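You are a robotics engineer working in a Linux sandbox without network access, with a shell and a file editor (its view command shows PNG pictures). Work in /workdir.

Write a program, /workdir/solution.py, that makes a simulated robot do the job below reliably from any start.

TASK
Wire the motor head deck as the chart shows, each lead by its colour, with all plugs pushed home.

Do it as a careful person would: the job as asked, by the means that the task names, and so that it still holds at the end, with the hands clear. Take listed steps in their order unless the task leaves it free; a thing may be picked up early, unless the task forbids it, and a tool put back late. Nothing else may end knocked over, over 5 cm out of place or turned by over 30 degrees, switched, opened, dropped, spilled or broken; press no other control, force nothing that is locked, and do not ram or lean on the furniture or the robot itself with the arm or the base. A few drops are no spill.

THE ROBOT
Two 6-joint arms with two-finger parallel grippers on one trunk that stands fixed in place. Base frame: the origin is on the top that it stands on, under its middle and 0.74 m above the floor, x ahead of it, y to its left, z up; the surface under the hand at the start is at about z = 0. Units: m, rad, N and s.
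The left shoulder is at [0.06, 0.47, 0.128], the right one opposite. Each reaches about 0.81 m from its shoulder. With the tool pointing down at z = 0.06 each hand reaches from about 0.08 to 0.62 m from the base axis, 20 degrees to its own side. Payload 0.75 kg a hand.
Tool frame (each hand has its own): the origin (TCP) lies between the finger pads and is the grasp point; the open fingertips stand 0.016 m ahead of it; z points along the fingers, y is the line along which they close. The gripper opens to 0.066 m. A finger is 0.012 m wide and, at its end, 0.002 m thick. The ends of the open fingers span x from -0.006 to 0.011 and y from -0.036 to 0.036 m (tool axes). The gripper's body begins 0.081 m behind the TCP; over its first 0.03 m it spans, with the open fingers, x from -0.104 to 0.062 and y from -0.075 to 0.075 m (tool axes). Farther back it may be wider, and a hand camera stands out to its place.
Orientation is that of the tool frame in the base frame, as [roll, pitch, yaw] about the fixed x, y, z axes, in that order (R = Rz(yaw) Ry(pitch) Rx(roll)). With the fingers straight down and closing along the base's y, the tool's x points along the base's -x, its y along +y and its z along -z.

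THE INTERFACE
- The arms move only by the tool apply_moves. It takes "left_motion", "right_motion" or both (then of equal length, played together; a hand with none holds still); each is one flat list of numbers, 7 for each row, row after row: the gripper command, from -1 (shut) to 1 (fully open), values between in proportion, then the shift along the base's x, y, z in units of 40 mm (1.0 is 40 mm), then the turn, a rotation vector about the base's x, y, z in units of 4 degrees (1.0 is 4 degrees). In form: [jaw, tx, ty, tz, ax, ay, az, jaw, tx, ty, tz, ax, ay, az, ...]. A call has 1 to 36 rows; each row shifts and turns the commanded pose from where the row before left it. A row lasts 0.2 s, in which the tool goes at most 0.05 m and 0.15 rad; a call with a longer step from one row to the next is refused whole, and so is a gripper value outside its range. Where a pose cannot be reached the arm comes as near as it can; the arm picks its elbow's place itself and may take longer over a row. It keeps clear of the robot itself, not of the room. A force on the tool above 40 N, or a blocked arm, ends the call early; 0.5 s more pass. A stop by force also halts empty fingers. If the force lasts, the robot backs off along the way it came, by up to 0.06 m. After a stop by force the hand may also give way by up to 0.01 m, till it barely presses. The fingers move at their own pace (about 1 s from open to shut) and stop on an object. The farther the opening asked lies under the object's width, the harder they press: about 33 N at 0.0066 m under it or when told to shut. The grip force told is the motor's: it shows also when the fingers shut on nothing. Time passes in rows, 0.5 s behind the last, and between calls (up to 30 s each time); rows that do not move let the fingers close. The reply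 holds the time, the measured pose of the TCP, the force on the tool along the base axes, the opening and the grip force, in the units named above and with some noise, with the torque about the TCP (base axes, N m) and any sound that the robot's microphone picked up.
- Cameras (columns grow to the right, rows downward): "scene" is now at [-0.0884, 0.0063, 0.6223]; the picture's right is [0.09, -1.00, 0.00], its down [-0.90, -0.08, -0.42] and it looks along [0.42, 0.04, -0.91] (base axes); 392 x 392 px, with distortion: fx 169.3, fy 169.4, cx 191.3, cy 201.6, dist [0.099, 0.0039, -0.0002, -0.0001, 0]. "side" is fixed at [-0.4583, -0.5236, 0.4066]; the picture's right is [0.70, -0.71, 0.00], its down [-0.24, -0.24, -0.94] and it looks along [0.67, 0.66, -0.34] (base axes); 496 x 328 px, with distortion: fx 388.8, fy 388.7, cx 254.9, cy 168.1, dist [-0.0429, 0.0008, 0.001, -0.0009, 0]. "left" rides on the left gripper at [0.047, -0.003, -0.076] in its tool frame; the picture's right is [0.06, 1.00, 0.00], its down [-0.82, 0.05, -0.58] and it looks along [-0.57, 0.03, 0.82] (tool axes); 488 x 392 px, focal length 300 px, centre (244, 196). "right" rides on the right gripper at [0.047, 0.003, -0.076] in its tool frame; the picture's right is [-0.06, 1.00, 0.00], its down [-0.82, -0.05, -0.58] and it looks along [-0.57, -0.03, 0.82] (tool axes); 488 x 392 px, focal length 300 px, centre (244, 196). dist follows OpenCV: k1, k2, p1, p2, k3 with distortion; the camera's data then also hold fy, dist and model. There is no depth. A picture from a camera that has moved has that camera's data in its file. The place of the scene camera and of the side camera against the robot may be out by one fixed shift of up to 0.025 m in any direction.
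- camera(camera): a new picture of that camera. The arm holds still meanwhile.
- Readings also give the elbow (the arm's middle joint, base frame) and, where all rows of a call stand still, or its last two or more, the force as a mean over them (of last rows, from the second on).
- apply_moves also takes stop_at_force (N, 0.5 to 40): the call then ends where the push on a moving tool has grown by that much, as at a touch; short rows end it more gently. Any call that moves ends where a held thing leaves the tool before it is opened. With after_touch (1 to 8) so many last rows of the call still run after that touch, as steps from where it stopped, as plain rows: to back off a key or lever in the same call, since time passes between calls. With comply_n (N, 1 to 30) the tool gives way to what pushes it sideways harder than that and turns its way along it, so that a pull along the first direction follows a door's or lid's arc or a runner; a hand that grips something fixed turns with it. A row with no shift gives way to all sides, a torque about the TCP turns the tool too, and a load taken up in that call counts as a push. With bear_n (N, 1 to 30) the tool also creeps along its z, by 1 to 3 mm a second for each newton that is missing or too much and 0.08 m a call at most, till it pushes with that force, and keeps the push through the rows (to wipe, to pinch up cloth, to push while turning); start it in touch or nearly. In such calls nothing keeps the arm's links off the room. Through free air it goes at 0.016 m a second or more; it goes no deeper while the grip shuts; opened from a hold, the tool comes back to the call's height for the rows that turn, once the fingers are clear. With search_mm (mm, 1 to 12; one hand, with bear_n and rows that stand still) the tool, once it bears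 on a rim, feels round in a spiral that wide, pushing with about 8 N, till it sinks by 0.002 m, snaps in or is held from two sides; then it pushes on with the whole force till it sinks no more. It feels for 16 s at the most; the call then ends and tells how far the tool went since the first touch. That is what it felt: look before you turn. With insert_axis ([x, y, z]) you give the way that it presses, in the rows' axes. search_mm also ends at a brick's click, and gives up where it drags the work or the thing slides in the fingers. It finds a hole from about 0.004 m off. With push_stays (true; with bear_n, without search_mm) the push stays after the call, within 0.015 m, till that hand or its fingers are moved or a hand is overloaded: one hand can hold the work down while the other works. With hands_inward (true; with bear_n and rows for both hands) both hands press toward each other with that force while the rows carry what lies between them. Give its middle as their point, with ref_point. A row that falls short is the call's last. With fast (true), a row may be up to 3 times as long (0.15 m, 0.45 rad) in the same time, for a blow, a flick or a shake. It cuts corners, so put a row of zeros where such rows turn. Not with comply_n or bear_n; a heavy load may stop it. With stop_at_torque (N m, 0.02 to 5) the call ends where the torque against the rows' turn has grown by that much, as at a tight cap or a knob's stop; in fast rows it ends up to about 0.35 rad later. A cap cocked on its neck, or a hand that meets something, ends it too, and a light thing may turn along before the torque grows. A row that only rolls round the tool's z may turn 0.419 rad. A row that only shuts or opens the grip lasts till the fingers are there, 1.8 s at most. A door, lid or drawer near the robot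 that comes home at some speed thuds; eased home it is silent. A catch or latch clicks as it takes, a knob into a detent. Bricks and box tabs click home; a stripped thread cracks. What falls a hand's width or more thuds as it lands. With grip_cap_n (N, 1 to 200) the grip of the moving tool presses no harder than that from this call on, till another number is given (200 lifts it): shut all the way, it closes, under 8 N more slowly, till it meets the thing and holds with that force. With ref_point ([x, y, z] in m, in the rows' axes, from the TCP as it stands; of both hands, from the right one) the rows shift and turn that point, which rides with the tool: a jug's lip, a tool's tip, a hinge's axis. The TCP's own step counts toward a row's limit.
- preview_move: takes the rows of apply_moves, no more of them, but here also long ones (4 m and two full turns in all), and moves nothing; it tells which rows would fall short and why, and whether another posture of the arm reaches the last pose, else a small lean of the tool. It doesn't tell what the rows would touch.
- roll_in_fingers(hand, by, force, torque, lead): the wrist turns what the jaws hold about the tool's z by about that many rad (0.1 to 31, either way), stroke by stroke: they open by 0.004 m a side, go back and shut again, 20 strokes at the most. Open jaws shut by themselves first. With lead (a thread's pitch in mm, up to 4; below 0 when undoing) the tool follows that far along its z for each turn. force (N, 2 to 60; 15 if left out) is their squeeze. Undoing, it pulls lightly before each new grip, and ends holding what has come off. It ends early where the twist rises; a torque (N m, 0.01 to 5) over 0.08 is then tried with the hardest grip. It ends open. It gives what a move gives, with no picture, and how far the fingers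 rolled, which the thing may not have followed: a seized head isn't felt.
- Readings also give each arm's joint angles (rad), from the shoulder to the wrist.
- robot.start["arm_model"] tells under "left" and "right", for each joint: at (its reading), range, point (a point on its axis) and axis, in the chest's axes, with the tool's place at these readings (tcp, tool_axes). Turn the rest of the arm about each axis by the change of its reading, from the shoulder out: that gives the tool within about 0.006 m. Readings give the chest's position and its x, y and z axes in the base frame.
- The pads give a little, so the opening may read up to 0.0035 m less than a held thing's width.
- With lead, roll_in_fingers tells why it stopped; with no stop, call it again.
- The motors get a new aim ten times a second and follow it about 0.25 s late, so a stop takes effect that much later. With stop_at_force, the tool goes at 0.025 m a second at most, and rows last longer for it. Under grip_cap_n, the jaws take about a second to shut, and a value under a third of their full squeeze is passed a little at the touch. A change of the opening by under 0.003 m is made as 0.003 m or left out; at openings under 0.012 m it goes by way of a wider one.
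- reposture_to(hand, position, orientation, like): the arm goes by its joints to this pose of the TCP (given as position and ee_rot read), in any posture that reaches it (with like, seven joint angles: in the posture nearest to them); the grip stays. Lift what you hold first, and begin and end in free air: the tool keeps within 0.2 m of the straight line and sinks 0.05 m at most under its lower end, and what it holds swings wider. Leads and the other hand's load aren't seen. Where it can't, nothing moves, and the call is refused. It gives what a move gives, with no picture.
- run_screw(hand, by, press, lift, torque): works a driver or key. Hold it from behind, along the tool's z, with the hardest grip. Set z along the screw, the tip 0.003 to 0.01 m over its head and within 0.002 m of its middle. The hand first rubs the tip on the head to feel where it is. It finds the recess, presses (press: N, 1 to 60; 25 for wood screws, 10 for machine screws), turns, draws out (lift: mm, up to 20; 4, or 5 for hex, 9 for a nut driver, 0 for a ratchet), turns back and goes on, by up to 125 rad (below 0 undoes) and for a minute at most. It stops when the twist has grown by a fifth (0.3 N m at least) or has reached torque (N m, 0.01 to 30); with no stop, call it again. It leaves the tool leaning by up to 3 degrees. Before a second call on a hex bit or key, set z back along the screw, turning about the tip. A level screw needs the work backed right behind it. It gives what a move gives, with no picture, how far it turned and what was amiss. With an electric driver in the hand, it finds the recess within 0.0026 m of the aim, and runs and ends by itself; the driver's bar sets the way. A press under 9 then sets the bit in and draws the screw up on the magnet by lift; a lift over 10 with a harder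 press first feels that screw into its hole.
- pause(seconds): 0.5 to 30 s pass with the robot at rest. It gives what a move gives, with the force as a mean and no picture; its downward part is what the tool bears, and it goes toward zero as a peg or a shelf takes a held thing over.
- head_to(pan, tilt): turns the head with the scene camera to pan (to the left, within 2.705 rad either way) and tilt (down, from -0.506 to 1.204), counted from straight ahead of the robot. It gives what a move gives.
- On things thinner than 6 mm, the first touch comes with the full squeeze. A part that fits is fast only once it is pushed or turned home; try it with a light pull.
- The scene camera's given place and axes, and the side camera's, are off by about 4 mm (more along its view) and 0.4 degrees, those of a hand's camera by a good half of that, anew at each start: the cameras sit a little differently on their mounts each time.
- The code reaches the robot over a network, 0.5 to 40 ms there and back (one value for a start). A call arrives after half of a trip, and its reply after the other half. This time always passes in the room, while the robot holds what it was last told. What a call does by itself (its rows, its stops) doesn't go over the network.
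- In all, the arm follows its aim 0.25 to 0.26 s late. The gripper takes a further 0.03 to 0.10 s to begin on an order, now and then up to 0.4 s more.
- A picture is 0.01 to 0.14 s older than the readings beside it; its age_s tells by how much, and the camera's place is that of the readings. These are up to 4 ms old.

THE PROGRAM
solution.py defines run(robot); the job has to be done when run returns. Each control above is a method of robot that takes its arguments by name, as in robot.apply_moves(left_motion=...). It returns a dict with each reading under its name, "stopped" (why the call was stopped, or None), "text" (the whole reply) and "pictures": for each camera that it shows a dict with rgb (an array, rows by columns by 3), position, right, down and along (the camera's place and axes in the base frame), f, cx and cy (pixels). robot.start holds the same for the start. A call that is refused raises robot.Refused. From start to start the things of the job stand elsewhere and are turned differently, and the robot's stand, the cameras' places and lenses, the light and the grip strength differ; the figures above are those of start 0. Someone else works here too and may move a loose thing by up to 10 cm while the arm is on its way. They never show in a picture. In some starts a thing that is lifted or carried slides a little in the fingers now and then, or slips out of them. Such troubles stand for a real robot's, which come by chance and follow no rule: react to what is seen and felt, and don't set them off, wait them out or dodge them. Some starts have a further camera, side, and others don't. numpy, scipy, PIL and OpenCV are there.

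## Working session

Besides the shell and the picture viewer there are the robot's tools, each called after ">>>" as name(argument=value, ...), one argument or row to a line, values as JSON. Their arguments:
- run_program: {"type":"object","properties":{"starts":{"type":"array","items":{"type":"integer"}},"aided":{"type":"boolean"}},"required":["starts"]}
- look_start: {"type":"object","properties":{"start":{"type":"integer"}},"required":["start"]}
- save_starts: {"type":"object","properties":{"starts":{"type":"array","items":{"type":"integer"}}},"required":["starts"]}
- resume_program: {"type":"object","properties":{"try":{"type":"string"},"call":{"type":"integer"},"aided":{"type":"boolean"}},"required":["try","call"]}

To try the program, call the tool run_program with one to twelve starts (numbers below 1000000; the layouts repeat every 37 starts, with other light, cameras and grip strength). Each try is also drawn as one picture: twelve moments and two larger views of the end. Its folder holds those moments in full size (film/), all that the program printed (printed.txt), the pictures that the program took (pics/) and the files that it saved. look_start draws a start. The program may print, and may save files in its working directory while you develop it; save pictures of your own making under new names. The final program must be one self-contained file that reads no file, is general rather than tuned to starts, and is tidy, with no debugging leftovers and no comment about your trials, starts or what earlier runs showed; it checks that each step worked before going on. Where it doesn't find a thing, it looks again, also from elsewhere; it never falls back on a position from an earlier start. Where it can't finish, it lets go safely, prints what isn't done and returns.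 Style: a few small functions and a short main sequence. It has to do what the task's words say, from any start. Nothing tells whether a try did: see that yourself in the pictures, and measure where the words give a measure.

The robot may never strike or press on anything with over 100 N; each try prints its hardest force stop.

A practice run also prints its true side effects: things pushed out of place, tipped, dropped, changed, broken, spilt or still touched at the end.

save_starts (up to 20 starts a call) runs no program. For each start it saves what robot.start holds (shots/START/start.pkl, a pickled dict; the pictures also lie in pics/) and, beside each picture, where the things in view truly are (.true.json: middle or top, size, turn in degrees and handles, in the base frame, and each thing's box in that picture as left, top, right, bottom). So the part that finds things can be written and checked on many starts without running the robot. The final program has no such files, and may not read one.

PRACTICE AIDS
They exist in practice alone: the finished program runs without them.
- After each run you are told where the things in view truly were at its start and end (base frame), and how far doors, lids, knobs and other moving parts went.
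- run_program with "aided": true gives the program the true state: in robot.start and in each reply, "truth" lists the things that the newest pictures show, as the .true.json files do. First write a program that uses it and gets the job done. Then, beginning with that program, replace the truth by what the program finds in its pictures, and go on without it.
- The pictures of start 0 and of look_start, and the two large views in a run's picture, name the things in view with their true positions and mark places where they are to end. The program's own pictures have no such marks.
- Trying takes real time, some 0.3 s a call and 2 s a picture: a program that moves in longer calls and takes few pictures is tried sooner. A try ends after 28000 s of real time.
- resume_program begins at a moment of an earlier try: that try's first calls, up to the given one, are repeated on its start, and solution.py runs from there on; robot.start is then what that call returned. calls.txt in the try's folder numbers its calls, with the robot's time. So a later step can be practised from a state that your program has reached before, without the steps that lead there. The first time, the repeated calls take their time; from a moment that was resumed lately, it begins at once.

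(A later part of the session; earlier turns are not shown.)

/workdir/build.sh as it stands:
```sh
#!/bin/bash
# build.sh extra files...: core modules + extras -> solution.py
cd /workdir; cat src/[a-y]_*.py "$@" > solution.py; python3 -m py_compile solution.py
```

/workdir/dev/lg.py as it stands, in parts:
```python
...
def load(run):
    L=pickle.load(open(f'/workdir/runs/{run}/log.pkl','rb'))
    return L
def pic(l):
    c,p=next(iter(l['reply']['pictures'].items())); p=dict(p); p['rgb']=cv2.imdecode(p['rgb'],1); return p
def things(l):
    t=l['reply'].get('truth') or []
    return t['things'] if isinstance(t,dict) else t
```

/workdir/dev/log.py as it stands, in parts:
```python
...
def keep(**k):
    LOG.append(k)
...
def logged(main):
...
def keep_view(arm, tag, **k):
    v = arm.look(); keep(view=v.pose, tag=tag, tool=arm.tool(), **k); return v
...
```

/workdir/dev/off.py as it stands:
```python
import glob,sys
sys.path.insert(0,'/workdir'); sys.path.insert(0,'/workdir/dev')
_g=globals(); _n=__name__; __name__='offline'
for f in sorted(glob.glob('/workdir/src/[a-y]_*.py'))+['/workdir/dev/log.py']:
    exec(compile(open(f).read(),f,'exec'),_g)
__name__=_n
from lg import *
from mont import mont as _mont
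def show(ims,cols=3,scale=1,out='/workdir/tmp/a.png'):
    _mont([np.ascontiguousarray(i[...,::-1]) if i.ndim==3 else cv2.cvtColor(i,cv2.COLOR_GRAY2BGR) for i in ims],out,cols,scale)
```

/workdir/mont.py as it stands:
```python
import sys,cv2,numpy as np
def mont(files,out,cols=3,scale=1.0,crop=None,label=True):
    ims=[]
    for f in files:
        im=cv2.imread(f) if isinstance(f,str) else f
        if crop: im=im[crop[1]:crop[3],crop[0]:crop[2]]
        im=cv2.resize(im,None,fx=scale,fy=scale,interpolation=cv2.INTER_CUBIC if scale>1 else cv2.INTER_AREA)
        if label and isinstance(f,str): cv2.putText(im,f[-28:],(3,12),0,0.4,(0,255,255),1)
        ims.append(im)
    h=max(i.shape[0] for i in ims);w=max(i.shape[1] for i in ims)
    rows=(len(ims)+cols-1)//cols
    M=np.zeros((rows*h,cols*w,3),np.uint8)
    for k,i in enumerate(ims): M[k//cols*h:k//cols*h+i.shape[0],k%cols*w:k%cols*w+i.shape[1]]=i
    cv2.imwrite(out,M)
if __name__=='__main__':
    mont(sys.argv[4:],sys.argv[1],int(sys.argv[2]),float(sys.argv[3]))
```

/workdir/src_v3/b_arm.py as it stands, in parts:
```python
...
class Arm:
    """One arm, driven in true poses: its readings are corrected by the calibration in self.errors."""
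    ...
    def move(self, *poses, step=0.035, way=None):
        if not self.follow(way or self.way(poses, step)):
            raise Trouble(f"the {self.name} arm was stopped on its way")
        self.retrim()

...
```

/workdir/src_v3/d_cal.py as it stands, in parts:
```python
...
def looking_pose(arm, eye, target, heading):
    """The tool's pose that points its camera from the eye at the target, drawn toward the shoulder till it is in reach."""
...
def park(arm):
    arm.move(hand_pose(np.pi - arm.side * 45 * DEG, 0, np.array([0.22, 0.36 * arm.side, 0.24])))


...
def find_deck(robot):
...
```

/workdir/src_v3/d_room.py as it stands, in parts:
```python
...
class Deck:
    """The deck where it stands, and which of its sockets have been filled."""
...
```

```bash
cd /workdir/dev; python3 t56.py '027_*' | cut -c1-170
```

```text
10 l MAINS L    HOME 0/0.4:15* 0/0.3:22 0/0.1:26 0/-6.0:31
10 l MAINS L    HOME 5/4.5:16 0/-0.4:22* 0/-0.4:22 0/-0.4:28
10 l SWITCH IN  HOME 1/0.1:12* -0/-0.8:12 -0/-0.9:20 -0/-6.0:20 -0/-6.8:28
10 r BOARD L    HOME 4/4.1:17 1/-0.1:19* -0/-0.4:22 -0/-0.9:24 -0/-3.2:26 -0/-6.5:30
10 r SWITCH OUT HOME 1/0.9:12* -0/-0.3:20 -0/-0.5:18 -0/-0.3:25 -0/-3.3:25 -0/-6.6:37
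10 l MAINS N    FAIL 5/4.9:19 5/4.6:29 5/4.5:35 5/4.4:36
10 l MAINS N    HOME 1/0.9:13* 0/-0.2:23 0/-0.6:25 0/-5.7:27 0/-5.7:32
10 l BOARD N    FAIL 5/4.0:16 5/3.3:21 2/0.9:27 2/0.0:34 2/-0.0:38
10 l BOARD N    HOME 4/4.2:18 -0/-0.3:26* -0/-0.9:25 -0/-6.5:31
10 r BOARD A    HOME -0/-0.6:14* -0/-0.0:11 -0/-0.0:17 -0/-0.2:24 -0/-3.5:26 -0/-3.9:32
10 r MOTOR A    HOME 5/3.2:15 2/-0.5:19 2/-2.6:21 1/-7.6:22*
10 l MOTOR E    HOME 5/4.1:18 1/0.0:18* 0/-0.4:26 0/-7.1:28
10 l MAINS E    HOME 5/4.0:21 5/3.6:23 1/-0.3:26* 0/-0.9:25 0/-1.2:37
10 r BOARD B    HOME nan/4.7:19 nan/3.3:22 nan/1.0:27 nan/-0.8:30*
10 r MOTOR B    HOME nan/-1.1:11* nan/-1.1:12 nan/-1.2:19 nan/-6.9:20
11 l MAINS L    HOME 4/3.1:18 2/0.8:16* 0/-0.7:21 0/-0.7:26 0/-0.7:28 0/-1.0:30
11 l SWITCH IN  HOME 3/2.2:16 1/-1.0:20* -0/-1.3:20 -0/-1.4:26 -0/-1.6:30
11 r BOARD L    HOME -0/0.2:13* -0/0.1:17 -0/0.2:26 -0/0.0:32
11 r SWITCH OUT HOME 6/4.7:16 5/3.6:18 -0/-3.3:22* -0/-4.8:22 -0/-5.0:30
11 l MAINS N    HOME 4/4.0:20 0/-0.1:23* 0/-0.4:28 0/-0.6:30
11 l BOARD N    HOME 4/3.8:16 -0/-0.0:20* -0/-0.0:27 -0/-0.0:30
11 r BOARD A    HOME 4/4.7:17 1/1.4:20* -0/0.5:31
11 r MOTOR A    FAIL 9/7.7:14 9/7.4:20 6/3.2:22
11 r MOTOR A    HOME 5/6.1:13 4/5.3:18 0/0.6:24* 0/-3.8:29
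11 l MOTOR E    HOME 1/0.8:12* 0/0.0:23 0/-0.1:23 0/-0.2:26 0/-0.3:31
11 l MAINS E    FAIL 6/4.0:19 5/3.0:26 5/2.7:29 4/1.6:35 4/1.6:36
11 l MAINS E    HOME 2/0.2:12 1/-0.9:12* 0/-2.2:18 0/-2.2:20 0/-3.7:25 0/-7.8:30
11 r BOARD B    HOME nan/6.0:18 nan/4.8:25 nan/1.8:28 nan/1.5:36*
11 r MOTOR B    HOME nan/5.6:14 nan/0.9:19* nan/1.1:26 nan/0.6:32
12 r BOARD L    HOME 3/2.8:16 -0/-0.0:23* -0/-0.1:25 -0/-0.3:32
12 r SWITCH OUT FAIL 8/7.2:24 8/7.0:27 2/-7.5:27
12 r SWITCH OUT HOME 5/3.8:18 4/3.3:20 2/1.3:25 -0/-0.8:30*
12 l MAINS L    HOME 5/4.0:16 0/-0.4:20* 0/-0.5:22 0/-1.4:26 0/-1.2:31
12 l SWITCH IN  HOME 5/4.4:20 -0/0.2:18* -0/-0.0:26 -0/-0.8:31
12 l MAINS N    FAIL 6/5.5:23 6/4.8:30 5/4.6:36
12 l MAINS N    HOME 0/-0.9:16* 0/-0.9:14 0/-0.8:23 0/-1.1:29
12 l BOARD N    HOME 5/4.3:13 4/3.3:17 3/2.5:23 -0/-0.7:34*
12 r BOARD A    HOME 1/0.9:14* -0/-0.4:17 -0/-0.1:25 -0/-0.4:30
12 r MOTOR A    HOME 5/4.7:17 0/-0.4:21* 0/-0.1:28 0/-0.5:30
12 r BOARD B    HOME nan/3.7:17 nan/-0.7:25* nan/-0.8:25 nan/-0.6:29
12 r MOTOR B    HOME nan/2.4:18 nan/0.9:26* nan/0.5:29
12 l MOTOR E    HOME 0/-0.4:12* 0/-0.6:15 0/-0.8:20 0/-1.1:30
12 l MAINS E    HOME 5/3.9:19 2/0.8:23 2/-0.8:29*
4 r BOARD L    HOME 5/4.6:18 4/3.5:22 -0/-0.3:25* -0/-0.3:23 -0/-0.4:30
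4 r SWITCH OUT HOME -0/0.8:16* -0/0.6:19 -0/0.5:29
4 l MAINS L    HOME 0/1.1:21* 0/0.9:27 0/0.7:31
4 l SWITCH IN  HOME 1/0.7:13* -0/-0.0:15 -0/-0.0:25 -0/-0.1:31
4 r BOARD A    HOME 1/1.0:16* -0/0.2:24 -0/0.2:26 -0/-0.2:33
4 r MOTOR A    HOME 7/3.4:16 6/2.7:22 0/-4.4:24* 0/-4.4:23 0/-4.8:26 0/-6.9:31
4 l MAINS N    FAIL 6/6.7:23 6/6.5:31 6/6.2:38
4 l MAINS N    HOME 4/5.1:18 1/1.5:24* 1/1.2:30
4 l BOARD N    HOME 3/2.4:17 1/0.5:23* 1/0.4:28 1/-1.2:35
4 l MOTOR E    HOME 1/0.6:11* 0/-0.6:16 0/-0.8:22 0/-0.7:24 0/-0.8:31
4 l MAINS E    HOME 7/6.2:22 6/5.0:24 1/-0.8:26* 0/-0.7:25 0/-0.8:34
4 r BOARD B    HOME nan/4.0:19 nan/-0.1:18* nan/-0.3:24 nan/-0.6:28
4 r MOTOR B    HOME nan/3.7:18 nan/2.7:22 nan/-0.7:25* nan/-0.9:26 nan/-2.2:30
5 l MAINS L    HOME 0/0.0:14* 0/0.0:17 0/-0.1:21 0/-0.5:28
5 l SWITCH IN  HOME -0/-0.0:17* -0/0.1:24 -0/0.1:28
5 r BOARD L    HOME -0/-0.5:14* -0/-0.6:18 -0/-0.6:26 -0/-0.6:28 -0/-2.4:26
5 r SWITCH OUT HOME 3/1.9:13 -0/-0.9:20* -0/-0.9:18 -0/-1.0:27 -0/-3.5:27 -0/-6.2:39
5 r BOARD A    HOME 2/1.6:16 -0/-0.3:20* -0/-0.4:27 -0/-0.4:33
5 r MOTOR A    HOME 5/3.7:14 0/-2.2:20* 0/-2.9:20 0/-6.6:24
5 l MAINS N    HOME 4/4.3:20 0/0.0:22* 0/-0.1:23 0/-0.8:29
5 l BOARD N    HOME 5/4.2:15 3/2.2:16 -0/-0.4:30*
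5 r BOARD B    HOME nan/4.0:21 nan/3.0:23 nan/1.0:27 nan/-0.2:32*
5 r MOTOR B    HOME nan/2.0:11 nan/-0.9:16* nan/-2.3:19 nan/-8.5:24
5 l MOTOR E    HOME 5/4.3:16 2/1.3:19 0/-1.0:26* 0/-2.0:26 0/-5.6:30
5 l MAINS E    FAIL 6/5.2:22 5/4.8:25 4/3.6:33 3/2.4:34 2/1.5:35
5 l MAINS E    HOME 4/4.1:17 0/0.4:24* 0/0.1:26 0/-6.4:36
7 l MAINS L    HOME 4/2.9:17 0/-0.8:21* 0/-0.6:20 0/-0.8:22 0/-7.3:28
7 l SWITCH IN  HOME 2/1.3:15 1/0.7:21* 1/-7.1:26
7 r BOARD L    HOME -0/0.2:18* -0/0.3:16 -0/0.1:25 -0/-4.2:24 -0/-7.8:30
7 r SWITCH OUT HOME 4/3.6:18 -0/-0.7:18* -0/-0.6:24 -0/-3.2:27 -0/-7.4:31
7 r BOARD A    HOME 4/5.1:19 -0/0.5:20* -0/0.1:29
7 r MOTOR A    HOME 4/2.8:14 0/-0.8:15* 0/-0.9:21 0/-1.5:25 0/-7.2:36
7 r BOARD B    HOME nan/1.2:18* nan/0.9:26 nan/-2.0:26 nan/-3.0:26 nan/-6.8:29
7 r MOTOR B    FAIL 
7 r MOTOR B    HOME nan/5.6:18 nan/1.0:16* nan/0.7:22 nan/-1.0:31
7 l MAINS N    HOME 4/4.5:20 0/-0.6:24* 0/-1.7:24 0/-4.3:22 0/-8.0:28
7 l BOARD N    HOME -0/-0.5:16* -0/-0.6:19 -0/-0.6:25 -0/-0.6:30
7 l MOTOR E    HOME 4/4.6:18 0/-0.1:21* 0/-0.3:25 0/-7.6:35
7 l MAINS E    FAIL 7/6.6:20 6/6.0:25 6/5.4:37
7 l MAINS E    HOME 4/7.7:21 0/3.0:23* 0/0.4:26 0/-1.5:26 0/-5.5:33
8 l MAINS L    HOME 1/1.3:13* 0/0.1:18 0/-0.0:24 0/-0.6:25 0/-5.7:30
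8 l SWITCH IN  HOME 4/2.5:14 -0/-1.1:21* -0/-1.2:20 -0/-2.9:22 -0/-7.2:28
8 r BOARD A    HOME 4/3.6:18 -0/-0.0:21* -0/-0.2:25 -0/-0.7:28 -0/-2.5:29
8 r MOTOR A    HOME 4/3.7:11 0/-0.2:15* 0/-0.6:24 0/-0.3:29
8 r BOARD L    HOME 5/4.4:16 -0/0.1:18* -0/-0.0:24 -0/-2.3:28 -0/-3.0:26
8 r SWITCH OUT HOME -0/-1.2:16* -0/-1.1:14 -0/-1.1:20 -0/-1.2:27 -0/-2.0:30
8 l MAINS N    HOME 4/4.7:19 1/1.0:19* 0/0.3:25 0/-5.5:27 0/-5.5:29
8 l BOARD N    HOME 2/1.0:14* -0/-0.5:18 -0/-0.7:24 -0/-2.2:27 -0/-6.6:37
8 r BOARD B    HOME nan/1.5:18 nan/-0.0:28* nan/-0.4:24 nan/-0.4:24 nan/-0.6:34
8 r MOTOR B    HOME nan/-1.6:14* nan/-1.8:15 nan/-2.0:20 nan/-8.4:25
8 l MOTOR E    HOME 0/0.1:17* 0/0.0:24 0/-1.2:27 0/-1.6:27 0/-2.9:35
8 l MAINS E    HOME 6/5.7:19 5/4.6:24 3/2.7:29 1/0.4:36*
9 l MAINS L    HOME 4/2.9:16 0/-0.4:22* 0/-0.4:21 0/-0.4:23 0/-0.7:28
9 l SWITCH IN  HOME 4/2.3:15 -0/-1.6:16* -0/-1.7:18 -0/-1.6:24 -0/-2.0:28
9 r BOARD L    HOME 2/2.4:16 1/1.6:21* 1/1.6:30
9 r SWITCH OUT HOME 2/1.0:13* -0/-0.3:25 -0/-0.2:24 -0/-0.3:28 -0/-2.1:28
9 l MAINS N    FAIL 6/6.3:22 6/5.8:28 5/5.2:38
9 l MAINS N    HOME 2/2.0:16 0/0.8:20* 0/0.6:26 0/-1.5:32
9 l BOARD N    HOME 4/4.2:17 -0/-0.3:22* -0/-0.3:28
9 r BOARD A    HOME 5/5.2:17 1/0.8:20* -0/0.4:30
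9 r MOTOR A    HOME 6/4.9:14 5/4.0:19 1/-1.4:20* 1/-3.9:25 0/-3.9:28
9 l MOTOR E    HOME 4/3.8:20 0/0.1:23* 0/-0.1:26 0/-0.4:28
9 l MAINS E    HOME 5/4.1:19 4/3.7:20 0/-0.8:26* 0/-0.7:28
9 r BOARD B    HOME nan/2.7:17 nan/0.9:20* nan/0.9:28
9 r MOTOR B    FAIL nan/4.1:17 nan/2.3:22 nan/-4.5:24 nan/-5.0:22 nan/-5.5:29 nan/-5.7:36
9 r MOTOR B    FAIL nan/4.8:18 nan/2.8:22 nan/1.4:28 nan/0.7:36
9 r MOTOR B    FAIL nan/3.8:15 nan/3.3:19 nan/-0.4:26 nan/-0.3:28 nan/-0.4:36
9 r MOTOR B    FAIL nan/6.0:17 nan/5.7:27 nan/5.7:32 nan/5.4:34 nan/5.2:38
9 r MOTOR B    HOME nan/4.8:18 nan/1.8:22* nan/0.8:30
```

```bash
cd /workdir; ls shots | tr '\n' ' '; ls shots/0 shots/0/pics; ls dev; cat dev/lg.py dev/data.py; cat shots/0/pics/000_scene.true.json | head -c 2500
```

```text
0 1 10 11 12 13 14 15 16 17 18 19 2 20 21 22 23 3 4 5 6 7 8 9 shots/0:
pics
start.pkl

shots/0/pics:
000_left.json
000_left.png
000_left.true.json
000_right.json
000_right.png
000_right.true.json
000_scene.json
000_scene.png
000_scene.true.json
000_side.json
000_side.png
000_side.true.json
ba0.py
ba1.py
base0.py
base1.py
base2.py
data.py
deck0.py
e1.py
e2.py
e3.py
e4.py
e5.py
e6.py
e7.py
e8.py
e9.py
f1.py
f2.py
f3.py
f4.py
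f5.py
f6.py
fit1.py
jl.py
kin0.py
lay.py
lg.py
log.py
mk_held.py
mk_set.py
mkresume.py
off.py
opt.py
state.py
t1.py
t10.py
t11.py
t12.py
t13.py
t14.py
t15.py
t16.py
t17.py
t18.py
t19.py
t2.py
t20.py
t21.py
t22.py
t23.py
t24.py
t25.py
t26.py
t27.py
t28.py
t29.py
t3.py
t30.py
t31.py
t4.py
t40.py
t41.py
t42.py
t43.py
t44.py
t45.py
t46.py
t47.py
t5.py
t50.py
t51.py
t52.py
t53.py
t54.py
t55.py
t56.py
t57.py
t58.py
t59.py
t6.py
t60.py
t7.py
t8.py
t9.py
t_track.py
x1.py
x2.py
x3.py
import pickle,cv2,numpy as np
np.set_printoptions(precision=2,suppress=True,linewidth=200)
def load(run):
    L=pickle.load(open(f'/workdir/runs/{run}/log.pkl','rb'))
    return L
def pic(l):
    c,p=next(iter(l['reply']['pictures'].items())); p=dict(p); p['rgb']=cv2.imdecode(p['rgb'],1); return p
def things(l):
    t=l['reply'].get('truth') or []
    return t['things'] if isinstance(t,dict) else t
from off import *
def views(pattern,tags):
    for r in sorted(glob.glob('/workdir/runs/'+pattern)):
        name=r.split('/')[-1]; L=load(name); deck=None
        for i,l in enumerate(L):
            if 'deck' in l: deck=l['deck']
            if l.get('tag') in tags:
                v=View(pic(L[i-1])); v.pose=l['view']; v.tool=l.get('tool'); v.deck=deck; v.run=name; v.info=l; v.things=things(L[i-1]); v.hand=L[i-1]['args']['camera']
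                yield v
{"time_s": 0.0, "things": [{"name": "brown lead", "centre": [0.376, 0.249, 0.002], "corners": [[0.318, 0.223, 0.006], [0.424, 0.237, 0.002], [0.421, 0.275, 0.002], [0.305, 0.26, 0.006]], "top_z": 0.006, "box": [137, 152, 150, 175]}, {"name": "brown bullet plug", "centre": [0.283, 0.264, 0.006], "size": [0.011, 0.011, 0.048], "yaw": -101.0, "tilt": 90, "foot_top_z": [0.0, 0.011], "box": [133, 174, 138, 184]}, {"name": "brown bullet plug", "centre": [0.297, 0.227, 0.006], "size": [0.011, 0.011, 0.048], "yaw": -101.0, "tilt": 90, "foot_top_z": [0.0, 0.011], "box": [142, 172, 148, 182]}, {"name": "black lead", "centre": [0.302, -0.116, 0.009], "corners": [[0.255, -0.153, 0.006], [0.355, -0.116, 0.004], [0.341, -0.086, 0.017], [0.228, -0.124, 0.006]], "top_z": 0.022, "box": [220, 170, 237, 197]}, {"name": "black bullet plug", "centre": [0.207, -0.13, 0.006], "size": [0.011, 0.011, 0.048], "yaw": -76.0, "tilt": 90, "foot_top_z": [0.0, 0.011], "box": [229, 197, 233, 209]}, {"name": "black bullet plug", "centre": [0.234, -0.158, 0.006], "size": [0.011, 0.011, 0.048], "yaw": -76.0, "tilt": 90, "foot_top_z": [0.0, 0.011], "box": [235, 192, 241, 203]}, {"name": "blue lead", "centre": [0.183, 0.203, 0.01], "corners": [[0.114, 0.19, 0.006], [0.24, 0.183, 0.021], [0.239, 0.218, 0.009], [0.103, 0.228, 0.006]], "top_z": 0.022, "box": [134, 187, 154, 221]}, {"name": "blue bullet plug", "centre": [0.082, 0.234, 0.006], "size": [0.011, 0.011, 0.048], "yaw": -105.0, "tilt": 90, "foot_top_z": [0.0, 0.011], "box": [128, 221, 135, 233]}, {"name": "blue bullet plug", "centre": [0.093, 0.196, 0.006], "size": [0.011, 0.011, 0.048], "yaw": -105.0, "tilt": 90, "foot_top_z": [0.0, 0.011], "box": [139, 219, 146, 231]}, {"name": "green lead", "centre": [0.286, 0.391, 0.002], "corners":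 [[0.322, 0.351, 0.002], [0.338, 0.382, 0.002], [0.224, 0.436, 0.006], [0.228, 0.397, 0.006]], "top_z": 0.006, "box": [88, 166, 117, 189]}, {"name": "green bullet plug", "centre": [0.204, 0.445, 0.006], "size": [0.011, 0.011, 0.048], "yaw": -114.0, "tilt": 90, "foot_top_z": [0.0, 0.011], "box": [78, 188, 89, 198]}, {"name": "green bullet plug", "centre": [0.208, 0.406, 0.006], "size": [0.011, 0.011, 0.048], "yaw": -114.0, "tilt": 90, "foot_top_z": [0.0, 0.011], "box": [90, 188, 99, 198]}, {"name": "red lead", "centre": [0.19, -0.198, 0.002], "corners": [[0.247, -0.23, 0.002], [0.255, -0.203, 0.002], [0.11, -0.162, 0.006], [0.121, -0.2, 0.006]], "top_z": 0.006, "box": [241, 193, 258, 227]}, {"name": "red bu
```

View /workdir/start0/pics/000_scene.png

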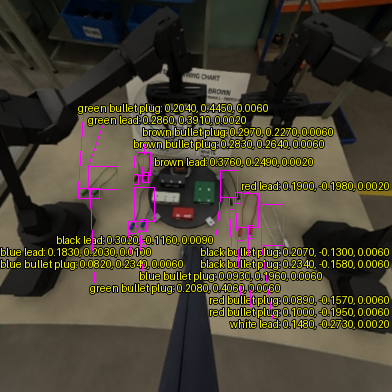

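```bash
cd /workdir/dev; cat > t61.py <<'E'
from off import *
L=load(sys.argv[1]); ims=[]
for i,l in enumerate(L):
    if l.get('call')=='camera':
        p=pic(l); im=np.zeros((392,488,3),'u1'); im[:,:p['rgb'].shape[1]]=p['rgb'][:392,:488]; ims.append(im)
show(ims[:20],5,0.8)
print([t for t in things([l for l in L if l.get('call')=='camera'][0]) if 'lead' not in t['name'] and 'plug' not in t['name']])
E
python3 t61.py 027_start5
```

```text
[]
```

View /workdir/tmp/a.png

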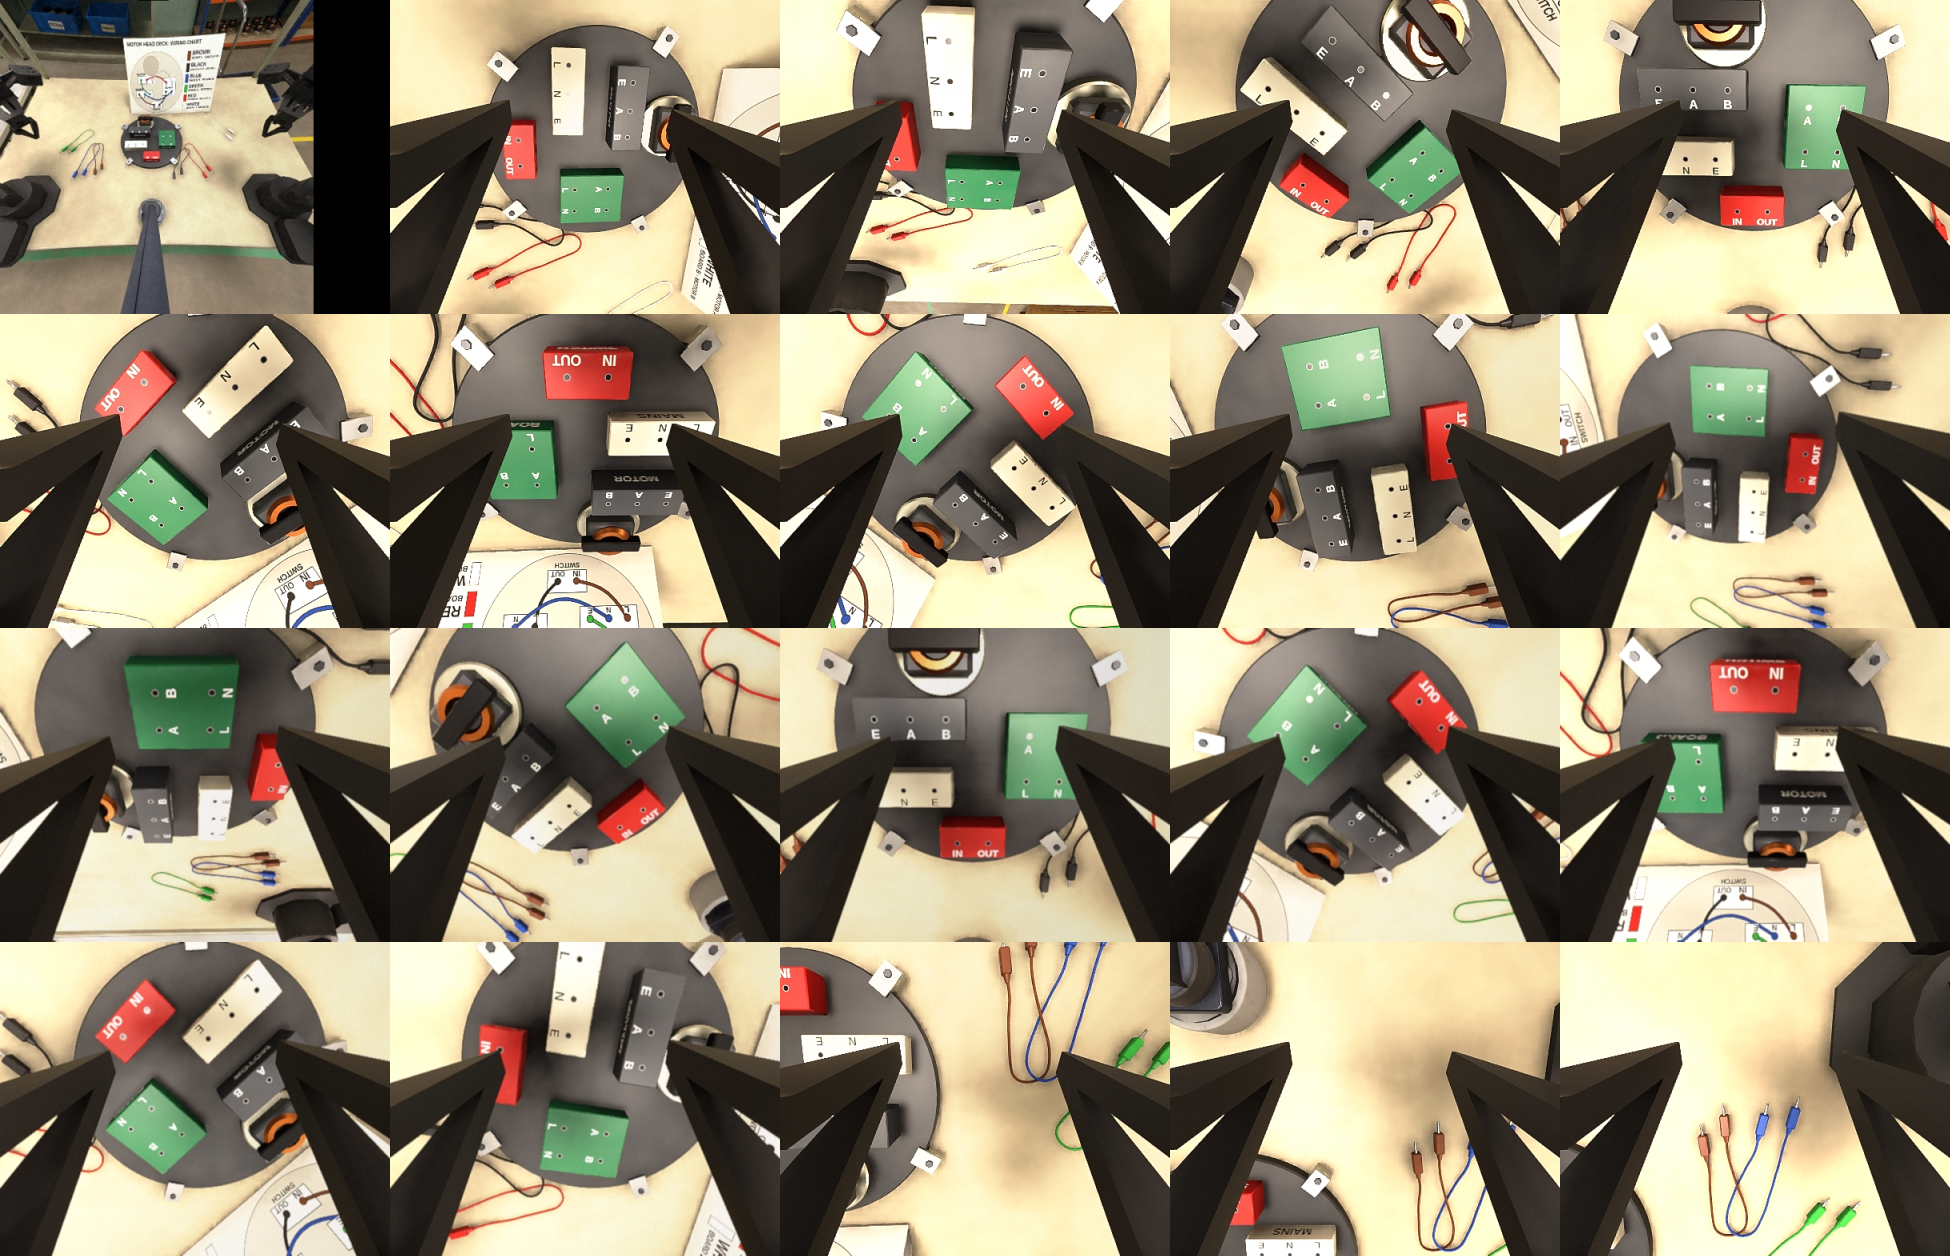

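```bash
cd /workdir; cat > dev/f7.py <<'E'
def main(robot):
    arms=[Arm(robot,'left',1),Arm(robot,'right',-1)]
    for arm in arms: park(arm)
    deck=Deck(find_deck(robot))
    keep(deck=deck.pose)
    for arm in arms:
        arm.move(looking_pose(arm,deck.middle+[-0.02,0.03*arm.side,0.3],deck.middle+[0.27,0.02,0.06],np.pi)); keep_view(arm,'chart')
        park(arm)
run=logged(main)
E
./build.sh dev/log.py dev/f7.py
```

```text
(no output)
```

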